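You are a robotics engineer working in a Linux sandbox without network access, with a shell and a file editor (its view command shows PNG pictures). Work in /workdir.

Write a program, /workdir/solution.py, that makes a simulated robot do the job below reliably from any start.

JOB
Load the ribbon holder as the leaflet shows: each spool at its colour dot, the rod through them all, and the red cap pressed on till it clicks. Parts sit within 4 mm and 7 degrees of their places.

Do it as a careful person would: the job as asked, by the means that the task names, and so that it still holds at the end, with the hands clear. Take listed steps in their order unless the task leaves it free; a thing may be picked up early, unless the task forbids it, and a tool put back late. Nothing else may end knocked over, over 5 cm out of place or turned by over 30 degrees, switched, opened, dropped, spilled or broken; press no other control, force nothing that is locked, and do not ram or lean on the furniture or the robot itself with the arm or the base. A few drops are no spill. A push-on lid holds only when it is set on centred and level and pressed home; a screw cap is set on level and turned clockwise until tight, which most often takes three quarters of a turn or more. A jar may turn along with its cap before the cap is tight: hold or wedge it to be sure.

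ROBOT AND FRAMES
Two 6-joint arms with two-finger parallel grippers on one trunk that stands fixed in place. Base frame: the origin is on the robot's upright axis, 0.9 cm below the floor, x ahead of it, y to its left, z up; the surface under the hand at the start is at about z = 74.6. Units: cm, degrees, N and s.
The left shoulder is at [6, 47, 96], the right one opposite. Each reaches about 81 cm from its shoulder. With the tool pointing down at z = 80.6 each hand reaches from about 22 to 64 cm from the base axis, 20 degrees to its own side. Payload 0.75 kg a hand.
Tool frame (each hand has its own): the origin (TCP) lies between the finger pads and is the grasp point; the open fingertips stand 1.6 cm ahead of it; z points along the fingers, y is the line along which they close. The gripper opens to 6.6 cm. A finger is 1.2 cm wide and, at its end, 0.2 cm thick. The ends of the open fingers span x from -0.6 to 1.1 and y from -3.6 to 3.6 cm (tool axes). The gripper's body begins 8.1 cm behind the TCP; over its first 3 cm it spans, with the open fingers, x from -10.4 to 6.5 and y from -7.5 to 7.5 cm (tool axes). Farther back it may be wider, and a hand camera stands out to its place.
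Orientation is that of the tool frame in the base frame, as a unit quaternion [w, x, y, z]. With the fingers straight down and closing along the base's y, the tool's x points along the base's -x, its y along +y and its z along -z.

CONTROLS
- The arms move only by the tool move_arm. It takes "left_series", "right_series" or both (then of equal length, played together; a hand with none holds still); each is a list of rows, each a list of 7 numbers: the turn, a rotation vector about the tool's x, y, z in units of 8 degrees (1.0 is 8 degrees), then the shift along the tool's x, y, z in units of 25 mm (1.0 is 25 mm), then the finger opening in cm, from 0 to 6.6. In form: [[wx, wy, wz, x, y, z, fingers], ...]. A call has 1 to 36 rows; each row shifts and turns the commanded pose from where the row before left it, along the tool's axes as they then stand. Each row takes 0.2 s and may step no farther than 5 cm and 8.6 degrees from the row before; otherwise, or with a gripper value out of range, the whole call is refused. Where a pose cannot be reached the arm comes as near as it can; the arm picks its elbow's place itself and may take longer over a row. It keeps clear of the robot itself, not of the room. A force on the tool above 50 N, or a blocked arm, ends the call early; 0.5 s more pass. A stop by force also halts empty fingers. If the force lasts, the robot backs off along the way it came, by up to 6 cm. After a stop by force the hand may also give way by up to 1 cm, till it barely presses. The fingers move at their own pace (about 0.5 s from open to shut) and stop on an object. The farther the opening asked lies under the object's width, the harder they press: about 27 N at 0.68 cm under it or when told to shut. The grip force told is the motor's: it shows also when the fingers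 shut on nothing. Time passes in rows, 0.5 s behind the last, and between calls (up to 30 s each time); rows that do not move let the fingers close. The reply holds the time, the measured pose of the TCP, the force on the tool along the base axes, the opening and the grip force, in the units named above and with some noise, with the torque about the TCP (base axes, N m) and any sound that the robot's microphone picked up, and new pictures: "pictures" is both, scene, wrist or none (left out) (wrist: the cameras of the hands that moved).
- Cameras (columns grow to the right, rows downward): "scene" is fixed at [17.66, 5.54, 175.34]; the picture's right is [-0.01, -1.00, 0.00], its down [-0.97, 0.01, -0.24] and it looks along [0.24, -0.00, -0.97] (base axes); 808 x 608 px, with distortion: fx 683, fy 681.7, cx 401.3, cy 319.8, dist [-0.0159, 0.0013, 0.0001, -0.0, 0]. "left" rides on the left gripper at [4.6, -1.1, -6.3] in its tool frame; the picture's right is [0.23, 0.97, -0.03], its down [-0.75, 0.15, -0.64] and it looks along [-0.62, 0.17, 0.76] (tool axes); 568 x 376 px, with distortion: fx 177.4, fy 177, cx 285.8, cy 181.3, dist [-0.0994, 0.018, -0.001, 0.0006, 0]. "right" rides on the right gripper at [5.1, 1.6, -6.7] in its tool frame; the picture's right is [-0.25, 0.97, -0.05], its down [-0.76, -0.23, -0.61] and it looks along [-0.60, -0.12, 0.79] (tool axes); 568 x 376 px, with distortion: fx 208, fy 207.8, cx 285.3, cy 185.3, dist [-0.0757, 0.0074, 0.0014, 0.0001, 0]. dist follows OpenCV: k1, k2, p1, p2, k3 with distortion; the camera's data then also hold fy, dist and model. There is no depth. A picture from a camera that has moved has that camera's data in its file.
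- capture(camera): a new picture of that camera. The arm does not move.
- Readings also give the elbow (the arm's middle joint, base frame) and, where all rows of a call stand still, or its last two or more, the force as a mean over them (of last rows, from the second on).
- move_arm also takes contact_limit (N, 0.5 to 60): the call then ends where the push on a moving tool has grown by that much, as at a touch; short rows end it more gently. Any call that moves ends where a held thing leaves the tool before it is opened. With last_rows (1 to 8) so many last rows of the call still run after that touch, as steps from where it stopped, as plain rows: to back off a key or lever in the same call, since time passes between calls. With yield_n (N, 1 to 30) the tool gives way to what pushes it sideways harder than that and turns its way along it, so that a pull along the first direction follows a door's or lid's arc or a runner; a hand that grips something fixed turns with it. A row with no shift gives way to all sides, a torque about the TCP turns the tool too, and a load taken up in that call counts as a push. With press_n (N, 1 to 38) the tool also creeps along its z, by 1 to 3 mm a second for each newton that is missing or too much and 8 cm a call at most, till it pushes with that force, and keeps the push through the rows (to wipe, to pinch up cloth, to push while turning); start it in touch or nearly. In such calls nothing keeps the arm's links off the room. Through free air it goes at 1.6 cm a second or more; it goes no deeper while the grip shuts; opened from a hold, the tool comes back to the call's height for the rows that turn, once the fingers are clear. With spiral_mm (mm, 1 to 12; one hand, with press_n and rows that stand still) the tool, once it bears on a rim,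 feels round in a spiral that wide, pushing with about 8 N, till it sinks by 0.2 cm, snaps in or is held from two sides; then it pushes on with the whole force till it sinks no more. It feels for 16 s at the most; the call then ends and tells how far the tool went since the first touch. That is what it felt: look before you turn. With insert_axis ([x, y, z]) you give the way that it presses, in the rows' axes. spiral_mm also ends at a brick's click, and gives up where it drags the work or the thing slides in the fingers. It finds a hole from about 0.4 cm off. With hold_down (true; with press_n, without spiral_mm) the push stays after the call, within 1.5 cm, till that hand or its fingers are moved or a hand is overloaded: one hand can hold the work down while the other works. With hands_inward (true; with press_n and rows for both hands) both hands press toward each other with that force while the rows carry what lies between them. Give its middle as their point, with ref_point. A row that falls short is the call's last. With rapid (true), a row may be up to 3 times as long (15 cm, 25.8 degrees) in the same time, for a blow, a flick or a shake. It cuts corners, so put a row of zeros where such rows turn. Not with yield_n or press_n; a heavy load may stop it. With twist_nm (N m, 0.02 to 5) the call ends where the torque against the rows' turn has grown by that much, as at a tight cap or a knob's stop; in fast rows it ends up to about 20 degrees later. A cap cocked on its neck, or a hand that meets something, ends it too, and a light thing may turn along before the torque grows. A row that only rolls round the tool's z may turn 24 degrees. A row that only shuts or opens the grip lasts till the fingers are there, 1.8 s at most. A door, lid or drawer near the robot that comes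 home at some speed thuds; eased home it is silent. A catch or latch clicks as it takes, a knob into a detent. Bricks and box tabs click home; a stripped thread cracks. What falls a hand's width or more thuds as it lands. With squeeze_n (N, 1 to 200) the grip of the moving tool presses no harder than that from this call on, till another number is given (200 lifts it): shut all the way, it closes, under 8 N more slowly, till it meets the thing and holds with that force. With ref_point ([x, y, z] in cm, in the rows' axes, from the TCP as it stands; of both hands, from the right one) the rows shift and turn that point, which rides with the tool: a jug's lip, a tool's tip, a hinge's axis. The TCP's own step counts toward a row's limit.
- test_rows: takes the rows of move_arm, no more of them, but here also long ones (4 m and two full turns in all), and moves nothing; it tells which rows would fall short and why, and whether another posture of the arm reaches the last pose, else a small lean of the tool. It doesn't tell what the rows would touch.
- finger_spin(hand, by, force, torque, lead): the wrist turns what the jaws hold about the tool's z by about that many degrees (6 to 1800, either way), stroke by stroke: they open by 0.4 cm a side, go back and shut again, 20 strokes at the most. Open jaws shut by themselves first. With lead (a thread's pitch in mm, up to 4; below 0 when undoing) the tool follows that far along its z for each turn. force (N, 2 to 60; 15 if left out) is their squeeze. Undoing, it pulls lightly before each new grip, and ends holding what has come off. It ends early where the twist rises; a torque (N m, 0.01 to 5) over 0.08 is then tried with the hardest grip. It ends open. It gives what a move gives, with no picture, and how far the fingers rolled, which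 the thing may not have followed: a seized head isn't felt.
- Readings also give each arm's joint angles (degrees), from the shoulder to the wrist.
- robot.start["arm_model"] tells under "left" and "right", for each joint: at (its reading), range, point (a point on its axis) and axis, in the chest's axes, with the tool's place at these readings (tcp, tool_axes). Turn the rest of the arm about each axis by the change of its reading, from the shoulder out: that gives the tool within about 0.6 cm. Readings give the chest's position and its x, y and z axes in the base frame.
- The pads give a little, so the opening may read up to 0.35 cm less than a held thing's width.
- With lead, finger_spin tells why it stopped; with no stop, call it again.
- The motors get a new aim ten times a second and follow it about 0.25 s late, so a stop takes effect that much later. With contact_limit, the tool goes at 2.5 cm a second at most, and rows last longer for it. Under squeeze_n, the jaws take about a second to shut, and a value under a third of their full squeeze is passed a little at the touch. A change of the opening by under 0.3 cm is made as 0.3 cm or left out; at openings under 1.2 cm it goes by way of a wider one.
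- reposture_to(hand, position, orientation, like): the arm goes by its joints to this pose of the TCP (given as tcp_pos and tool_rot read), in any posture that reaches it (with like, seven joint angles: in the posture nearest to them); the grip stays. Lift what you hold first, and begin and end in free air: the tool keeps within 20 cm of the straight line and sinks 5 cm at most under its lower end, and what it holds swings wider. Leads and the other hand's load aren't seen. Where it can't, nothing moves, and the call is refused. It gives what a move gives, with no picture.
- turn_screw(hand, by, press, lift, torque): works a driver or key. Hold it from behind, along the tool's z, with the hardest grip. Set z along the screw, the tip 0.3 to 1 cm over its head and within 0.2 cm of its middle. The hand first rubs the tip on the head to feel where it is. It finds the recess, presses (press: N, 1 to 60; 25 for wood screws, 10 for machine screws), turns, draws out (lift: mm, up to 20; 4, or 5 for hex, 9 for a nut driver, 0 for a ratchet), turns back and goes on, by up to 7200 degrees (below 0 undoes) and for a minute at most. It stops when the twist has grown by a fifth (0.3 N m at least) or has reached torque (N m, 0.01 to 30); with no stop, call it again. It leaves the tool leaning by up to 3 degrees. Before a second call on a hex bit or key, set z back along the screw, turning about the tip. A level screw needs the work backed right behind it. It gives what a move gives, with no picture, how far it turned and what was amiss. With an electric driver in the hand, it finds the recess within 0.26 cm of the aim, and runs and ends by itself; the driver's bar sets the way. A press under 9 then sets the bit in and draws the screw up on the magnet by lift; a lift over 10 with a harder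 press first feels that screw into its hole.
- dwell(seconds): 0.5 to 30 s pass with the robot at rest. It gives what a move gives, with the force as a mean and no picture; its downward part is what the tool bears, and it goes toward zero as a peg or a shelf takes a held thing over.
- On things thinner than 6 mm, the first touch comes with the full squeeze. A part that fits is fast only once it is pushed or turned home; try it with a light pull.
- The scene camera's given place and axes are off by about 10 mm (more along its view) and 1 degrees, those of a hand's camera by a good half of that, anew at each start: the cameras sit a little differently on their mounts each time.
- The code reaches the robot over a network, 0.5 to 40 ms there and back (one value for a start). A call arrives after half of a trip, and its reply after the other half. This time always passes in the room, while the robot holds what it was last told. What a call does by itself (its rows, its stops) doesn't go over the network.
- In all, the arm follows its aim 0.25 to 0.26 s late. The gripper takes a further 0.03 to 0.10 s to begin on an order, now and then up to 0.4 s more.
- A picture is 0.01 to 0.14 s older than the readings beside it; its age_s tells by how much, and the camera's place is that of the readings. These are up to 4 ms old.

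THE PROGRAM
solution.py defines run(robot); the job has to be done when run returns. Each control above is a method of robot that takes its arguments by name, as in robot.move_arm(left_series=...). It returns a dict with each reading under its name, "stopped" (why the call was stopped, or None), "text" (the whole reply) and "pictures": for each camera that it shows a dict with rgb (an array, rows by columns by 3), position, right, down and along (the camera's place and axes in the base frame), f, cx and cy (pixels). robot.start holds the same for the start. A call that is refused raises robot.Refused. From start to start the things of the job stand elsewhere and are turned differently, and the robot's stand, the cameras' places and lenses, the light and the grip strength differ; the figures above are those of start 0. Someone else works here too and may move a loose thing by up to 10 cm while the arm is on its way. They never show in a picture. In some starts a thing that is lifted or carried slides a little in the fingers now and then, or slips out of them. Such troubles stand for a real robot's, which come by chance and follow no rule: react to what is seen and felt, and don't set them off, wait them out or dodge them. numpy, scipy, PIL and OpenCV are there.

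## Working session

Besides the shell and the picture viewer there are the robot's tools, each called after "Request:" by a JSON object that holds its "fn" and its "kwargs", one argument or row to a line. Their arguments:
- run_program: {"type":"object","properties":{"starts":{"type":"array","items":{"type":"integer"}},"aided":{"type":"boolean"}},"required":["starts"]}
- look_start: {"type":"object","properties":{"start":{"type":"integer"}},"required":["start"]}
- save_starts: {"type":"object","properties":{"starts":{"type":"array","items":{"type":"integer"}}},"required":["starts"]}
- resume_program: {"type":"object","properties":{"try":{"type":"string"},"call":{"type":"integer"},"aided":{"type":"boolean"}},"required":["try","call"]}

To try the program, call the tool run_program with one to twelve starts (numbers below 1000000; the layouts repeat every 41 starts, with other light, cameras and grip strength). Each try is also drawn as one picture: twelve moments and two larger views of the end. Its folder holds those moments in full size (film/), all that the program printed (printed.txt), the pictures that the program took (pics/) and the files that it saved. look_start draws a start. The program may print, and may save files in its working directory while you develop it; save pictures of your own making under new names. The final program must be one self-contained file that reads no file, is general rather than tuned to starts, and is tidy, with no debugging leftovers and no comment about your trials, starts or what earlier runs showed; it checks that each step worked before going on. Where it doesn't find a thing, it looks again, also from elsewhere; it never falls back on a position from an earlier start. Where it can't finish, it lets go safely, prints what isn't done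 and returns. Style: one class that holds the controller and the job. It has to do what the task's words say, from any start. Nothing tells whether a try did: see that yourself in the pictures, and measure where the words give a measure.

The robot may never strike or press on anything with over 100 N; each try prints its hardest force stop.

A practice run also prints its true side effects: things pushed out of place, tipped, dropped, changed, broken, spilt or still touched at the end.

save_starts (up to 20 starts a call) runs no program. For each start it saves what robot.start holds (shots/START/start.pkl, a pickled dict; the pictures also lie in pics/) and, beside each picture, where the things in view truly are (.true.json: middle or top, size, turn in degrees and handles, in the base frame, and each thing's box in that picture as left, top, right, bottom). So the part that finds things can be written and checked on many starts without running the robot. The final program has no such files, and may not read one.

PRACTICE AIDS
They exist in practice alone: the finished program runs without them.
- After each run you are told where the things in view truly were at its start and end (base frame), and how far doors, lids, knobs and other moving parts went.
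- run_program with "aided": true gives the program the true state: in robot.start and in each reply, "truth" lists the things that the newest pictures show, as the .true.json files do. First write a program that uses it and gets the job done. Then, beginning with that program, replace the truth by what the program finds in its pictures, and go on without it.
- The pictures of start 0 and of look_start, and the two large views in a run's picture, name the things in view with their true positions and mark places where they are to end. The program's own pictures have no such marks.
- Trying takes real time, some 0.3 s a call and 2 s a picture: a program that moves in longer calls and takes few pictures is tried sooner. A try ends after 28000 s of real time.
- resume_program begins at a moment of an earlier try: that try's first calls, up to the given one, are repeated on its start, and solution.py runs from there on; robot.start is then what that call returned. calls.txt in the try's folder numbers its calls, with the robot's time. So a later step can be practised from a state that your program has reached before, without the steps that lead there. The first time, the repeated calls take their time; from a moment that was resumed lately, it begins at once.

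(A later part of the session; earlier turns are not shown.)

Request:
{"fn": "run_program", "kwargs": {
  "starts": [414,415,416,417,418,419,420]
}}

```text
start 414: the program ran to its end; ended at 843 s after 374 calls; force stops 0; side effects: none; picture: runs/034_start414/film.png
truly, at the start (base frame, cm): ribbon holder middle [38.0, -10.1, 75.0], turned -53.0 degrees; red ribbon spool middle [20.9, -24.2, 73.0], turned 165.0 degrees; blue ribbon spool middle [41.5, 7.2, 73.0], turned 169.0 degrees; green ribbon spool middle [45.3, 25.0, 73.0], turned 113.0 degrees; black ribbon spool middle [45.1, -24.2, 73.0], turned -27.0 degrees; yellow ribbon spool middle [31.1, -26.6, 73.0], turned 55.0 degrees; ribbon rod middle [24.8, 14.1, 74.1], turned -178.0 degrees; rod end cap middle [25.1, -11.3, 73.6], turned 2.0 degrees; blue project board middle [35.7, -2.6, 72.7], turned -88.0 degrees; leaflet middle [63.0, -3.2, 84.6], turned -86.0 degrees
truly, at the end (base frame, cm): ribbon holder middle [36.0, -6.4, 75.0], turned -91.0 degrees; red ribbon spool middle [36.0, -1.5, 76.0], turned -1.0 degrees; blue ribbon spool middle [36.0, -3.9, 76.0], turned 179.0 degrees; green ribbon spool middle [36.0, -6.4, 76.0], turned -1.0 degrees; black ribbon spool middle [35.9, -8.8, 76.0], turned 179.0 degrees; yellow ribbon spool middle [35.9, -11.3, 76.0], turned -1.0 degrees; ribbon rod middle [36.0, -6.1, 76.0], turned 179.0 degrees; rod end cap middle [35.9, -14.5, 76.0], turned -1.0 degrees
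Trouble: the blue spool is not where it was.
The holder is loaded.

start 415: the program ran to its end; ended at 784 s after 355 calls; force stops 0; side effects: none; picture: runs/034_start415/film.png
truly, at the start (base frame, cm): ribbon holder middle [50.3, -13.3, 73.3], turned 161.0 degrees; red ribbon spool middle [56.5, 10.3, 71.5], turned -116.0 degrees; green ribbon spool middle [41.0, -43.2, 71.2], turned 157.0 degrees; yellow ribbon spool middle [51.1, -26.0, 71.5], turned -125.0 degrees; blue ribbon spool middle [56.7, 29.5, 71.2], turned 136.0 degrees; black ribbon spool middle [29.9, -32.5, 71.2], turned 64.0 degrees; ribbon rod middle [38.1, 9.8, 72.5], turned -1.0 degrees; rod end cap middle [37.5, -14.8, 72.0], turned 179.0 degrees; blue project board middle [47.7, -6.9, 71.2], turned -91.0 degrees; leaflet middle [76.1, -10.1, 83.1], turned -87.0 degrees
truly, at the end (base frame, cm): ribbon holder middle [44.2, 0.5, 73.3], turned -90.0 degrees; red ribbon spool middle [44.2, 5.3, 74.2], turned 0.0 degrees; green ribbon spool middle [44.2, 2.9, 74.3], turned -180.0 degrees; yellow ribbon spool middle [44.2, 0.6, 74.2], turned -180.0 degrees; blue ribbon spool middle [44.2, -1.9, 74.3], turned -180.0 degrees; black ribbon spool middle [44.2, -4.2, 74.3], turned -180.0 degrees; ribbon rod middle [44.2, 0.8, 74.3], turned 0.0 degrees; rod end cap middle [44.2, -7.4, 74.3], turned 0.0 degrees
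The holder is loaded.

start 416: the program ran to its end; ended at 815 s after 347 calls; force stops 0; side effects: none; picture: runs/034_start416/film.png
truly, at the start (base frame, cm): ribbon holder middle [50.6, -2.3, 84.4], turned -173.0 degrees; red ribbon spool middle [59.1, -30.1, 82.5], turned 134.0 degrees; blue ribbon spool middle [54.1, 29.4, 82.5], turned 139.0 degrees; green ribbon spool middle [46.1, -41.3, 82.5], turned -152.0 degrees; black ribbon spool middle [40.8, -21.5, 82.5], turned 5.0 degrees; yellow ribbon spool middle [51.1, 17.6, 82.5], turned 118.0 degrees; ribbon rod middle [36.9, 11.0, 83.5], turned 5.0 degrees; rod end cap middle [38.4, -14.9, 83.0], turned 5.0 degrees; blue project board middle [48.5, -5.6, 82.2], turned -85.0 degrees
truly, at the end (base frame, cm): ribbon holder middle [48.7, -1.0, 84.4], turned -91.0 degrees; red ribbon spool middle [48.8, 4.1, 85.4], turned -1.0 degrees; blue ribbon spool middle [48.7, 1.5, 85.4], turned -1.0 degrees; green ribbon spool middle [48.7, -1.0, 85.4], turned 179.0 degrees; black ribbon spool middle [48.6, -3.5, 85.4], turned 179.0 degrees; yellow ribbon spool middle [48.6, -6.0, 85.4], turned -1.0 degrees; ribbon rod middle [48.7, -0.7, 85.4], turned -1.0 degrees; rod end cap middle [48.5, -9.4, 85.4], turned 179.0 degrees
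Trouble: the cap is not seen clearly.
The holder is loaded.

start 417: the program ran to its end; ended at 831 s after 380 calls; force stops 0; side effects: none; picture: runs/034_start417/film.png
truly, at the start (base frame, cm): ribbon holder middle [43.1, -3.5, 81.1], turned 135.0 degrees; red ribbon spool middle [46.7, 28.2, 79.3], turned -12.0 degrees; black ribbon spool middle [49.1, 21.9, 79.3], turned 25.0 degrees; blue ribbon spool middle [34.9, -23.8, 79.3], turned 65.0 degrees; green ribbon spool middle [54.0, -22.6, 79.3], turned -65.0 degrees; yellow ribbon spool middle [44.7, -29.5, 79.3], turned -67.0 degrees; ribbon rod middle [33.9, 14.0, 80.3], turned -174.0 degrees; rod end cap middle [36.2, -12.2, 79.8], turned 6.0 degrees; blue project board middle [45.9, -2.5, 78.9], turned -84.0 degrees; leaflet middle [71.4, 0.3, 90.9], turned -84.0 degrees
truly, at the end (base frame, cm): ribbon holder middle [44.0, -2.4, 81.1], turned -90.0 degrees; red ribbon spool middle [44.0, 2.7, 82.1], turned -180.0 degrees; black ribbon spool middle [43.9, 0.2, 82.1], turned -180.0 degrees; blue ribbon spool middle [43.9, -2.4, 82.1], turned 0.0 degrees; green ribbon spool middle [44.0, -5.0, 82.1], turned -180.0 degrees; yellow ribbon spool middle [44.0, -7.6, 82.1], turned 0.0 degrees; ribbon rod middle [44.0, -2.3, 82.1], turned 0.0 degrees; rod end cap middle [44.0, -11.1, 82.1], turned -180.0 degrees
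Trouble: stopped in row 4 (right hand): the held thing left the tool; the commanded pose is now the measured one.
The holder is loaded.

start 418: the program ran to its end; ended at 837 s after 371 calls; force stops 0; side effects: none; picture: runs/034_start418/film.png
truly, at the start (base frame, cm): ribbon holder middle [45.7, 8.0, 80.2], turned 77.0 degrees; red ribbon spool middle [48.8, -21.1, 78.2], turned -16.0 degrees; yellow ribbon spool middle [54.0, 38.9, 78.2], turned -122.0 degrees; black ribbon spool middle [50.0, 29.1, 78.2], turned 85.0 degrees; green ribbon spool middle [55.8, -12.2, 78.2], turned 168.0 degrees; blue ribbon spool middle [37.1, -16.4, 78.2], turned 103.0 degrees; ribbon rod middle [36.0, 21.9, 79.3], turned 4.0 degrees; rod end cap middle [37.3, -2.8, 78.8], turned 4.0 degrees; blue project board middle [47.7, 6.1, 77.9], turned -86.0 degrees; leaflet middle [76.1, 3.9, 89.8], turned -86.0 degrees
truly, at the end (base frame, cm): ribbon holder middle [46.4, 1.9, 80.2], turned -91.0 degrees; red ribbon spool middle [46.5, 6.8, 81.3], turned 179.0 degrees; yellow ribbon spool middle [46.5, 4.4, 81.2], turned -1.0 degrees; black ribbon spool middle [46.4, 1.9, 81.3], turned 179.0 degrees; green ribbon spool middle [46.4, -0.4, 81.2], turned -1.0 degrees; blue ribbon spool middle [46.3, -2.9, 81.2], turned -1.0 degrees; ribbon rod middle [46.4, 2.2, 81.2], turned -1.0 degrees; rod end cap middle [46.3, -6.0, 81.2], turned 179.0 degrees
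Trouble: the green spool is not where it was.
The holder is loaded.

start 419: the program ran to its end; ended at 804 s after 355 calls; force stops 0; side effects: none; picture: runs/034_start419/film.png
truly, at the start (base frame, cm): ribbon holder middle [51.8, -8.6, 73.2], turned -84.0 degrees; red ribbon spool middle [54.5, -23.3, 71.4], turned 133.0 degrees; black ribbon spool middle [39.5, -15.6, 71.4], turned -141.0 degrees; yellow ribbon spool middle [61.8, 30.5, 71.4], turned -74.0 degrees; green ribbon spool middle [66.5, -16.6, 71.4], turned 34.0 degrees; blue ribbon spool middle [68.9, 19.6, 71.4], turned -115.0 degrees; ribbon rod middle [43.9, 15.5, 72.3], turned 0.0 degrees; rod end cap middle [43.3, -10.6, 71.9], turned 0.0 degrees; blue project board middle [53.7, -2.1, 71.0], turned -90.0 degrees
truly, at the end (base frame, cm): ribbon holder middle [51.1, 0.1, 73.2], turned -93.0 degrees; red ribbon spool middle [51.3, 5.1, 74.1], turned -3.0 degrees; black ribbon spool middle [51.2, 2.6, 74.1], turned -3.0 degrees; yellow ribbon spool middle [51.1, 0.1, 74.2], turned -3.0 degrees; green ribbon spool middle [51.0, -2.5, 74.1], turned 177.0 degrees; blue ribbon spool middle [50.9, -5.1, 74.1], turned -3.0 degrees; ribbon rod middle [51.1, 0.4, 74.1], turned -3.0 degrees; rod end cap middle [50.7, -8.3, 74.1], turned -3.0 degrees
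The holder is loaded.

start 420: the program ran to its end; ended at 955 s after 439 calls; force stops 0; side effects: none; picture: runs/034_start420/film.png
truly, at the start (base frame, cm): ribbon holder middle [42.2, -24.3, 75.8], turned -89.0 degrees; red ribbon spool middle [44.8, -36.6, 73.9], turned 61.0 degrees; black ribbon spool middle [51.6, 6.4, 73.9], turned 125.0 degrees; green ribbon spool middle [31.3, -57.4, 73.4], turned -178.0 degrees; yellow ribbon spool middle [45.8, -2.0, 73.9], turned -60.0 degrees; blue ribbon spool middle [27.9, -46.4, 73.9], turned 139.0 degrees; ribbon rod middle [33.6, -1.0, 74.9], turned 173.0 degrees; rod end cap middle [29.9, -26.3, 74.4], turned -7.0 degrees; blue project board middle [41.3, -19.3, 73.6], turned -97.0 degrees; leaflet middle [68.3, -22.6, 85.6], turned -97.0 degrees
truly, at the end (base frame, cm): ribbon holder middle [42.6, -4.3, 75.8], turned -90.0 degrees; red ribbon spool middle [42.6, 0.6, 76.7], turned 0.0 degrees; black ribbon spool middle [42.6, -1.9, 76.7], turned 0.0 degrees; green ribbon spool middle [42.6, -4.4, 76.7], turned 180.0 degrees; yellow ribbon spool middle [42.6, -6.9, 76.7], turned 180.0 degrees; blue ribbon spool middle [42.6, -9.4, 76.7], turned 180.0 degrees; ribbon rod middle [42.6, -4.1, 76.7], turned 0.0 degrees; rod end cap middle [42.6, -12.6, 76.7], turned 180.0 degrees; blue project board middle [41.2, -19.2, 73.6], turned -97.0 degrees
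Trouble: stopped in row 12 (right hand): the held thing left the tool; the commanded pose is now the measured one.
The holder is loaded.
```

```bash
cd /workdir && cp solution.py tmp/final_034.py && sed -n 260,640p solution.py
```

```text
                 [[1.25, 0.25], [2.4, 0.7]], [[0.3, 0.0], [0.42, 0.02]], [[0.3, 0.0], [0.42, 0.02]],
                 [[0.6, 0.03], [1.1, 0.08]], [[-0.03, 0.0], [0.05, 0.0]]], np.float32)
RED_SPREAD = 0.3  # a strong red may be anything from crimson to orange


def tones(rgb):
    red, green, blue = np.log(cv2.GaussianBlur(rgb.astype(np.float32), (0, 0), 0.8) + 12).transpose(2, 0, 1)
    return np.dstack([red - blue, green - (red + blue) / 2, (red + green + blue) / 3])


def board_hue(rgb):
    """The bluest hue that fills a fair part of the picture; it tells the camera's colour cast."""
    tone = tones(rgb).reshape(-1, 3)
    hues = tone[(abs(tone[:, 1]) < 0.2) & (tone[:, 2] > 4), :2]
    counts, bins = np.histogram(hues[:, 0], 100, (-0.8, 0.2))
    share = ndimage.uniform_filter1d(counts / len(tone), 5) * 5
    peak = bins[np.argmax((share > 0.012) & (share == ndimage.maximum_filter1d(share, 25)))]
    return np.median(hues[np.argsort(abs(hues[:, 0] - peak))[:len(tone) // 80]], 0)


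def camera_pose(picture):
    pose = shift(picture['position'])
    pose[:3, :3] = Rotation.from_matrix(np.transpose([picture['right'], picture['down'], picture['along']])).as_matrix()
    return pose


def make_view(picture, pose, cast):
    """A picture with its camera's pose, in linear light, and how much each pixel looks like each paint."""
    tone = tones(picture['rgb'])
    hue = tone[..., :2] - np.float32(cast)
    gaps = []
    for paint, (start, end) in enumerate(HUES):
        part = np.clip((hue - start) @ (end - start) / length(end - start) ** 2, 0, 1)
        gaps.append(np.maximum(length(hue - start - part[..., None] * (end - start)) - part * RED_SPREAD * (paint == RED), 0))
    on_board = gaps[BOARD] <= max(0.05, gaps[BOARD].min())
    brightness = tone[..., 2] - np.percentile(tone[..., 2][on_board], 65)
    gaps[WHITE] += np.maximum(0.25 - brightness, 0)
    gaps[BLACK] += np.maximum(brightness + 0.1, 0)
    return SimpleNamespace(pose=pose, paints=np.uint8(255 / (1 + np.array(gaps) / 0.15)), brightness=brightness,
                           light=(picture['rgb'].astype(np.float32) / 255) ** 2.2, blinds=[],
                           focal=np.array([picture['f'], picture.get('fy', picture['f'])]),
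                           centre=np.array([picture['cx'], picture['cy']]), dist=picture.get('dist', [0] * 5))


def project(view, points):
    """Where points show in a view; those behind the camera land far outside."""
    x, y, depth = np.moveaxis(carry(inverse(view.pose), points), -1, 0)
    x, y = x / np.maximum(depth, 1e-3), y / np.maximum(depth, 1e-3)
    k1, k2, p1, p2, _ = view.dist
    square = np.minimum(x * x + y * y, 4)
    radial = 1 + k1 * square + k2 * square ** 2
    bent = np.stack([x * radial + 2 * p1 * x * y + p2 * (square + 2 * x * x),
                     y * radial + 2 * p2 * x * y + p1 * (square + 2 * y * y)], -1)
    return np.where(((depth > 0.5) & (square < 4))[..., None], bent * view.focal + view.centre, -1e4)


def sample(image, pixels):
    flat = pixels.reshape(-1, pixels.shape[-2], 2).astype(np.float32)
    parts = [cv2.remap(image, flat[i:i + 30000], None, cv2.INTER_LINEAR) for i in range(0, len(flat), 30000)]
    return np.concatenate(parts).reshape(pixels.shape[:-1] + image.shape[2:])


def likeness(view, paint, pixels):
    """How much the view looks like a paint (or a paint for each pixel) at these pixels; 0 outside it."""
    column, row = np.moveaxis(np.rint(pixels).astype(int), -1, 0)
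    rows, columns = view.brightness.shape
    within = (row >= 0) & (row < rows) & (column >= 0) & (column < columns)
    return view.paints[paint, row * within, column * within] * within / 255


def coloured(view, points, paint):
    """The share of some points that show this paint rather than any other."""
    return np.mean(likeness(view, np.arange(len(HUES))[:, None], project(view, points)).argmax(0) == paint)


def placed(form, pose):
    return [(planes @ inverse(pose), paint) for planes, paint in form.solids]


def distance(solids, points):
    return np.min([(points @ planes[:, :3].T + planes[:, 3]).max(-1) for planes, _ in solids], 0)


def entry(planes, eye, points):
    """Where the rays from the eye (0) through the points (1) enter a solid; infinite where they miss it."""
    rate = (points - eye) @ planes[:, :3].T
    reach = -(planes[:, :3] @ eye + planes[:, 3]) / np.where(abs(rate) < 1e-9, 1e-9, rate)
    first, last = np.where(rate < 0, reach, 0).max(-1), np.where(rate >= 0, reach, np.inf).min(-1)
    return np.where(first < last, first, np.inf)


def in_sight(view, points, solids=()):
    pixels = project(view, points)
    seen = ((pixels > 4) & (pixels < np.subtract(view.brightness.shape[::-1], 5))).all(-1)
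    for planes, _ in [*view.blinds, *solids]:
        seen &= entry(planes, view.pose[:3, 3], points) > 1
    return seen


def outline(view, form, pose, solids=()):
    """The edges that a shape at a pose shows in a view: points (its own frame), pixels, normals, paints, kinds."""
    core, face, other, (radius, paint, kind) = *np.split(form.edges[:, :9], 3, 1), form.edges[:, 9:].T
    eye = view.pose[:3, 3]
    sight = carry(inverse(pose), eye) - core
    along = unit(np.cross(face, other))
    normal = unit(np.cross(along, sight))
    normal *= np.sign((normal * (face + other)).sum(1))[:, None]
    toward = sight - along * (sight * along).sum(1)[:, None]
    normal = unit(normal + toward * (radius / length(toward) ** 2)[:, None])
    facing = (unit(sight) * face).sum(1)
    rim = kind == OUTLINE
    shown = np.where(rim, facing * (sight * other).sum(1) < 0, facing > 0.25)
    normal = np.where(rim[:, None], normal, other)
    points = core + radius[:, None] * normal
    beside = carry(pose, points + 0.12 * normal + 0.03 * face * ~rim[:, None])
    shown &= in_sight(view, carry(pose, points), solids)
    for planes, backdrop in [*placed(form, pose), *solids]:
        shown &= entry(planes, eye, beside) > np.where(rim & (paint == backdrop), 1e9, 1)
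    pixels = project(view, carry(pose, points))
    across = unit(project(view, carry(pose, points + 0.01 * along)) - pixels)[:, ::-1] * [-1, 1]
    across *= np.sign(((project(view, carry(pose, points + 0.01 * normal)) - pixels) * across).sum(1))[:, None]
    return points[shown], pixels[shown], across[shown], paint[shown].astype(int), kind[shown]


def search(view, form, pose, shifts, solids=(), gap=2.5):
    """The pose, among these shifts, where the view shows the shape's paints inside its outline and not outside."""
    points, _, across, paint, _ = outline(view, form, pose, solids)
    pixels = project(view, carry(pose, points) + shifts[:, None])
    scores = (likeness(view, paint, pixels - gap * across) - likeness(view, paint, pixels + gap * across)).sum(1)
    scores = scores / max(len(points), 1) - 0.01 * length(shifts)
    return shift(shifts[scores.argmax()]) @ pose, scores.max()


def find_edges(view, pixels, across, paint, kind, reach):
    """How far along its normal each sample's edge lies, to a fraction of a pixel, and whether there is one."""
    steps = np.arange(-reach - 3, reach + 3.1, 0.5)
    lines = pixels[:, None] + steps[:, None] * across[:, None]
    aside = (across[:, ::-1] * [-1, 1])[:, None]
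    light = sum(sample(view.light, lines + k * aside) for k in (-1, 0, 1)) / 3
    like = likeness(view, paint[:, None], lines)
    own = unit((light * like[..., None] ** 4).sum(1))[:, None]
    change = ndimage.gaussian_filter1d(light, 1.8, 1, 1, mode='nearest')
    slope = length(change - 0.8 * own * (change * own).sum(2)[..., None])  # mere shading counts for little
    crest = -2 * ndimage.gaussian_filter1d(length(light), 2.8, 1, 2, mode='nearest')
    ridge = (kind == RIDGE)[:, None]
    signal = np.where(ridge, crest, slope)
    fitting = np.where(ridge, like, np.roll(like, 5, 1) - np.roll(like, -5, 1))
    peaks = (signal >= np.roll(signal, 1, 1)) & (signal >= np.roll(signal, -1, 1)) & (abs(steps) <= reach)
    contrast = signal / (length(light) + 0.02)
    score = (peaks & (fitting > 0.12) & (contrast > 0.01)) * fitting * np.sqrt(abs(contrast)) * np.exp(-(steps / reach) ** 2 / 2)
    rows, best = np.arange(len(pixels)), score.argmax(1)
    before, top, after = (signal[rows, best + k] for k in (-1, 0, 1))
    return steps[best] + 0.25 * (before - after) / np.minimum(before - 2 * top + after, -1e-9), score[rows, best] > 0


def fit(views, form, guess, spread, solids=(), reaches=(8, 5, 3, 2), start=None):
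    """Fits a shape's pose to the edges in some views.

    `spread` tells how far the guess may be off: turns and shifts along its own axes and, if there is a seventh
    figure, a stretch along its x.  Gives the pose, the count of samples that found their edge, and their share.
    """
    def varied(step):
        return stepped(guess, step) @ np.diag([1 + sum(step[6:]), 1, 1, 1])

    def misses(step):
        return np.concatenate([((project(view, carry(varied(step), points)) - pixels) * across).sum(1)
                               for view, points, pixels, across in matches])

    step = np.zeros(len(spread))
    if start is not None:
        step[:6] = step_between(guess, start)
    for reach in reaches:
        matches, sought = [], 0
        for view in views:
            points, pixels, across, paint, kind = outline(view, form, varied(step), solids)
            sought += len(points)
            if len(points):
                offset, found = find_edges(view, pixels, across, paint, kind, reach)
                matches.append((view, points[found], (pixels + offset[:, None] * across)[found], across[found]))
        if sum(len(match[1]) for match in matches) < 8:
            return SimpleNamespace(pose=guess, count=0, share=0.0)
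        for _ in range(4):
            miss = misses(step)
            slopes = np.array([misses(step + 1e-3 * change) - miss for change in np.diag(spread)]) * 1e3
            weighted = slopes / (1 + (4 * miss / reach) ** 2) / (reach / 2) ** 2
            step -= spread * np.linalg.solve(weighted @ slopes.T + np.eye(len(step)), weighted @ miss + step / spread)
    count = int((abs(misses(step)) < 1).sum())
    return SimpleNamespace(pose=varied(step), count=count, share=count / sought)


# ---------------------------------------------------------------- first guesses, from plan views of the table

CELL = 0.25
GROUND = (grid((40, 75, 0), CELL) + 50 * X).reshape(round(80 / CELL) + 1, -1, 3)
SPOOL_SLANTS = [turn(heading * Z) @ turn(pitch * Y)
                for heading, pitch in [(0, -90), *product(range(0, 360, 30), (-60, -30)), *product(range(0, 180, 15), [0])]]
CAP_SLANTS = [turn(90 * Y), turn(-90 * Y), *(turn(heading * Z) for heading in range(0, 360, 15))]
# How a spool that has missed its seat may lie from there: on the holder's rails, or leaning over a divider.
PERCHES = [shift((0, across, 1.2)) for across in (-1.5, 0, 1.5)] + [shift((0.8 * way, 0, 0.5)) @ turn(20 * way * Y) for way in (1, -1)]


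def plan_view(view, height):
    """The paint of each cell of a level plane as the view shows it; -1 where it is hidden."""
    points = GROUND + height * Z
    pixels = project(view, points)
    return np.where(in_sight(view, points), np.argmax([sample(paint, pixels) for paint in view.paints], 0), -1)


def ring(inner, outer):
    radius = length(grid((outer, outer), CELL))
    return ((radius >= inner) & (radius <= outer)).astype(np.uint8).reshape(round(np.sqrt(len(radius))), -1)


def cover(mask, inner, outer):
    """The share of a ring round each cell that a mask covers."""
    return cv2.filter2D(mask.astype(np.float32), -1, ring(inner, outer) / ring(inner, outer).sum())


def cleaned(mask, gap, speck):
    closed = cv2.morphologyEx(mask.astype(np.uint8), cv2.MORPH_CLOSE, ring(0, gap))
    return cv2.morphologyEx(closed, cv2.MORPH_OPEN, ring(0, speck))


def patches(mask, plan):
    """The rectangles round a mask's patches, largest first, and how much of what borders each is the board."""
    found = []
    for contour in sorted(cv2.findContours(mask, cv2.RETR_EXTERNAL, cv2.CHAIN_APPROX_NONE)[0], key=cv2.contourArea)[:-13:-1]:
        corners = cv2.boxPoints(cv2.minAreaRect(GROUND[contour[:, 0, 1], contour[:, 0, 0], :2].astype(np.float32)))
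        short, long = sorted(np.diff(corners[:3], axis=0), key=length)
        inside = cv2.drawContours(np.zeros_like(mask), [contour], 0, 1, -1)
        border = plan[(cv2.dilate(inside, ring(0, 1.5)) > cv2.dilate(inside, ring(0, 0.5))) & (plan >= 0)]
        found.append(SimpleNamespace(place=np.r_[corners.mean(0), 0], heading=bearing(long), long=length(long),
                                     short=length(short), on_board=(border == BOARD).sum() / max(len(border), 1)))
    return found


def best_search(view, form, guesses, shifts, solids=()):
    return max((search(view, form, guess, shifts, solids) for guess in guesses), key=lambda result: result[1])[0]


def spot_holder(view, form, heights):
    """Likely poses of the holder, with its foot at one of these heights."""
    eye, level = view.pose[:3, 3], np.mean(heights)
    plan, found = plan_view(view, level + 2), []
    for patch in patches(cleaned((plan >= 0) & (plan != BOARD), 0.25, 2), plan) + patches(cleaned(plan == WOOD, 0.75, 1.25), plan):
        if 9 < patch.long < 30 and patch.short < 18 and patch.on_board > 0.5:
            place = patch.place + level * Z
            depths = np.outer((np.array(heights) - level) / (level - eye[2]), place - eye)
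            guesses = [shift(place) @ turn((patch.heading + twist) * Z) for twist in range(-15, 16, 5)]
            found.append(best_search(view, form, guesses, (depths[:, None] + grid((1.6, 1.6, 0), 0.4)).reshape(-1, 3)))
    return found


def spot_ring(view, colour, height):
    """The likely pose of a spool that lies flat: a white ring on a disc of its colour."""
    plan = plan_view(view, height + SPOOL_HALF)
    score = cover(plan == colour, 1.8, 2.4) * (cover(plan == WHITE, 1.05, 1.5) - cover(plan == WHITE, 0, 0.6))
    return [aimed(GROUND.reshape(-1, 3)[score.argmax()] + height * Z, Z, X)] if score.max() > 0.2 else []


def spot_drum(view, form, height, slants):
    """Likely poses of a spool or the cap, in one of these slants, at patches of its colour and size."""
    plan, size = plan_view(view, height), 2 * length(form.edges[:, :3]).max()
    found = [patch for patch in patches(cleaned(plan == form.solids[0][1], 0.5, 0.25), plan)
             if patch.short > 1.2 and 0.6 * size < patch.long < 1.6 * size]
    return [best_search(view, form, shift(patch.place + height * Z) @ slants, grid((1, 1, 0), 0.25) * size / 5)
            for patch in sorted(found, key=lambda patch: -patch.on_board)[:2]]


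def checks_shown(view, spool):
    """How strongly a view shows the ribbon's checks where a spool at this pose has them."""
    facing = aimed(spool[:3, 3], spool[:3, 0], view.pose[:3, 3] - spool[:3, 3])
    band = carry(facing, SPOOL_RADIUS * spokes(120)[18:42] + grid((0.6, 0, 0), 0.1)[:, None])
    changes = length(np.diff(np.log(sample(view.light, project(view, band)) + 0.02), axis=1))
    return np.percentile(np.median(changes, 1), 25)


def hole_shown(view, cap):
    """Over 0 if the view shows a dark hole where the cap has one at this pose, and under 0 if it shows a plain face."""
    rings = -CAP_HALF * X + np.array([0.05, 0.2, 0.7])[:, None, None] * spokes(12)
    brightness = sample(view.brightness, project(view, carry(cap, rings)))
    facing = np.clip(4 * unit(cap[:3, 3] - view.pose[:3, 3]) @ cap[:3, 0] - 1.2, 0, 1)
    return facing * np.clip(np.percentile(brightness[2], 25) - brightness[:2].min() - 0.13, -0.15, 0.15)


def match_cap(view, form, guess, solids):
    """How well a view shows the cap's outline and its hole near a guess, and the pose at which it does."""
    start, _ = search(view, form, guess, grid((1.4, 1.4, 0), 0.1), solids, 2)
    found = fit([view], form, start, np.array([0.01, 1, 4, 0.3, 0.3, 0.3]), solids, (4, 2))
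    return found.share + 3 * hole_shown(view, found.pose), found.pose


def spot_rod(view, form, height):
    plan, found = plan_view(view, height), []
    for patch in patches(cleaned(plan == WOOD, 0.25, 0), plan):
        if 14 < patch.long < 22 and 1.2 < patch.short < 6 and patch.on_board > 0.6:
            guesses = [shift(patch.place + height * Z) @ turn((patch.heading + way + twist) * Z) @ shift((KNOB_HALF - ROD_LENGTH / 2) * X)
                       for way in (0, 180) for twist in np.arange(-6, 7, 1.5)]
            found.append(best_search(view, form, guesses, grid((1.2, 1.2, 0), 0.2)))
    return found


# ---------------------------------------------------------------- grips

def grip(place, heading, lean, width, between):
    """A way to hold a part: the tool's pose on it, with that place at `between` in the tool's frame."""
    return SimpleNamespace(pose=tool(place, heading, lean) @ shift(-np.array(between)), width=width)


def best_rating(*holds):
    """The best rating that one hand and grip has in all of these tables of holds."""
    return max((min(table[key][0] for table in holds) for key in set.intersection(*map(set, holds))), default=-1)


BETWEEN_PADS = np.array([0, 1, 0, 1, 0, 1])  # the turn and the shifts that shut fingers leave free
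SPOOL_GRIPS = {hand: grip(-0.55 * side * X, 90 + 90 * side, -45, 2 * SPOOL_RADIUS, (0.3, 0, 0.6)) for hand, side in SIDE.items()}
MOST_LEAN = 57  # beyond this, the gripper's body meets the board before a spool is seated
KNOB_GRIP = grip(0 * X, 180, -35, 2 * KNOB_RADIUS, (0.4, 0, 1))
CAP_GRIP = grip(0 * X, 0, -35, 2 * CAP_RADIUS, (0.4, 0, 1))
END_GRIPS = [grip(0 * X, heading, 0, 2 * CAP_HALF, (0.35, 0, 0.75)) for heading in (90, -90)]  # between the posts of its rest
DIVIDER_GRIPS = [grip((way * PITCH / 2 * np.sign(lean - 1), 0, 1.6), 90 - 90 * way, lean, 2 * DIVIDER_SIDE, (0.4, 0, 1.35))
                 for way, lean in product((1, -1), (-35, -20, 0, 15))]
WALL_GRIPS = [grip((end * (WALL_IN + WALL_OUT) / 2, 0, 4.8), heading, lean, WALL_OUT - WALL_IN, (0.3, 0, 0.3))
              for end, heading, lean in product((1, -1), (90, -90), (-48, -25, 10, 35))]
# Grips for laying a part elsewhere, and how it lies on the board with its middle at the origin.
MOVING_GRIPS = {
    HOLDER: DIVIDER_GRIPS + WALL_GRIPS,
    ROD: [grip(4.6 * X, heading, lean, 2 * ROD_RADIUS, (0.4, 0, 1)) for heading in (0, 180) for lean in (-30, 0, 25)],
    CAP: END_GRIPS + [grip(0 * X, heading, -45, 2 * CAP_RADIUS, (0.4, 0, 1)) for heading in (0, 180)],
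    **dict.fromkeys(COLOURS, [grip(0.4 * way * X, 90 - 90 * way, lean, 2 * SPOOL_RADIUS, (0.3, 0, depth))
                              for way in (1, -1) for lean, depth in ((-40, 1.1), (-45, 0.6), (-85, 0.6), (-120, 0.6))])}
LYING = {HOLDER: np.eye(4), ROD: shift((KNOB_HALF - ROD_LENGTH / 2, 0, KNOB_RADIUS)) @ turn(2.4 * Y), CAP: shift((CAP_RADIUS + 0.1) * Z),
         **{colour: aimed(SPOOL_HALF * Z, Z, X) for colour in COLOURS}}

# ---------------------------------------------------------------- the job

# How far each joint's command leads its reading after a move down and after a move up its range.
JOINT_LAG = np.array([[-0.3, -1.2, -0.25, -0.6, -0.9, -0.5], [0.3, 0.15, 0.7, 0.6, 0.0, 0.5]])
ATTEMPTS = 12
TRUNK = box((-30, -62, 70), (17, 62, 83.5)).solids
WALLS = joined(*(box((-30, 62 * side, 0), (120, 99 * side, 200)) for side in (1, -1))).solids  # they may stand right beside the trunk


class RibbonJob:
    def __init__(self, robot):
        self.robot = robot
        self.reply = robot.start
        self.casts = {camera: board_hue(picture['rgb']) for camera, picture in robot.start['pictures'].items()}
        self.arms = {hand: SimpleNamespace(command=self.reading(hand), aim=self.reading(hand), opening=OPEN, offset=np.zeros(6),
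                                           lag=JOINT_LAG.copy(), way=np.full(6, 0.5), mount=None, gaze=None, load=None, grip=None, source=None)
                     for hand in SIDE}
        self.scale = np.ones(3)
        self.board = None
        self.leaflet = []
        self.order = ()
        self.shapes = {}
        self.poses = {}
        self.fitted = set()
        self.snags = []
        self.clicked = False

    # ------------------------------------------------------------ motion

    def reading(self, hand):
        pose = shift(self.reply[hand + '_tcp_pos'])
        pose[:3, :3] = Rotation.from_quat(np.roll(self.reply[hand + '_tool_rot'], -1)).as_matrix()
        return pose

    def corrected(self, hand, reading):
        return pose_of_joints(hand, joints_of_pose(hand, reading) + self.arms[hand].offset)

    def pose(self, hand):
        return self.corrected(hand, self.reading(hand))

    def width(self, hand):
        return self.reply[hand + '_gripper_width']

    def rows(self, hand, poses, onward):
        """Rows that take a hand through these poses.  Each joint is led by its lag in the way that it moves or, onward, last moved."""
        arm, rows = self.arms[hand], []
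        for pose in poses:
```

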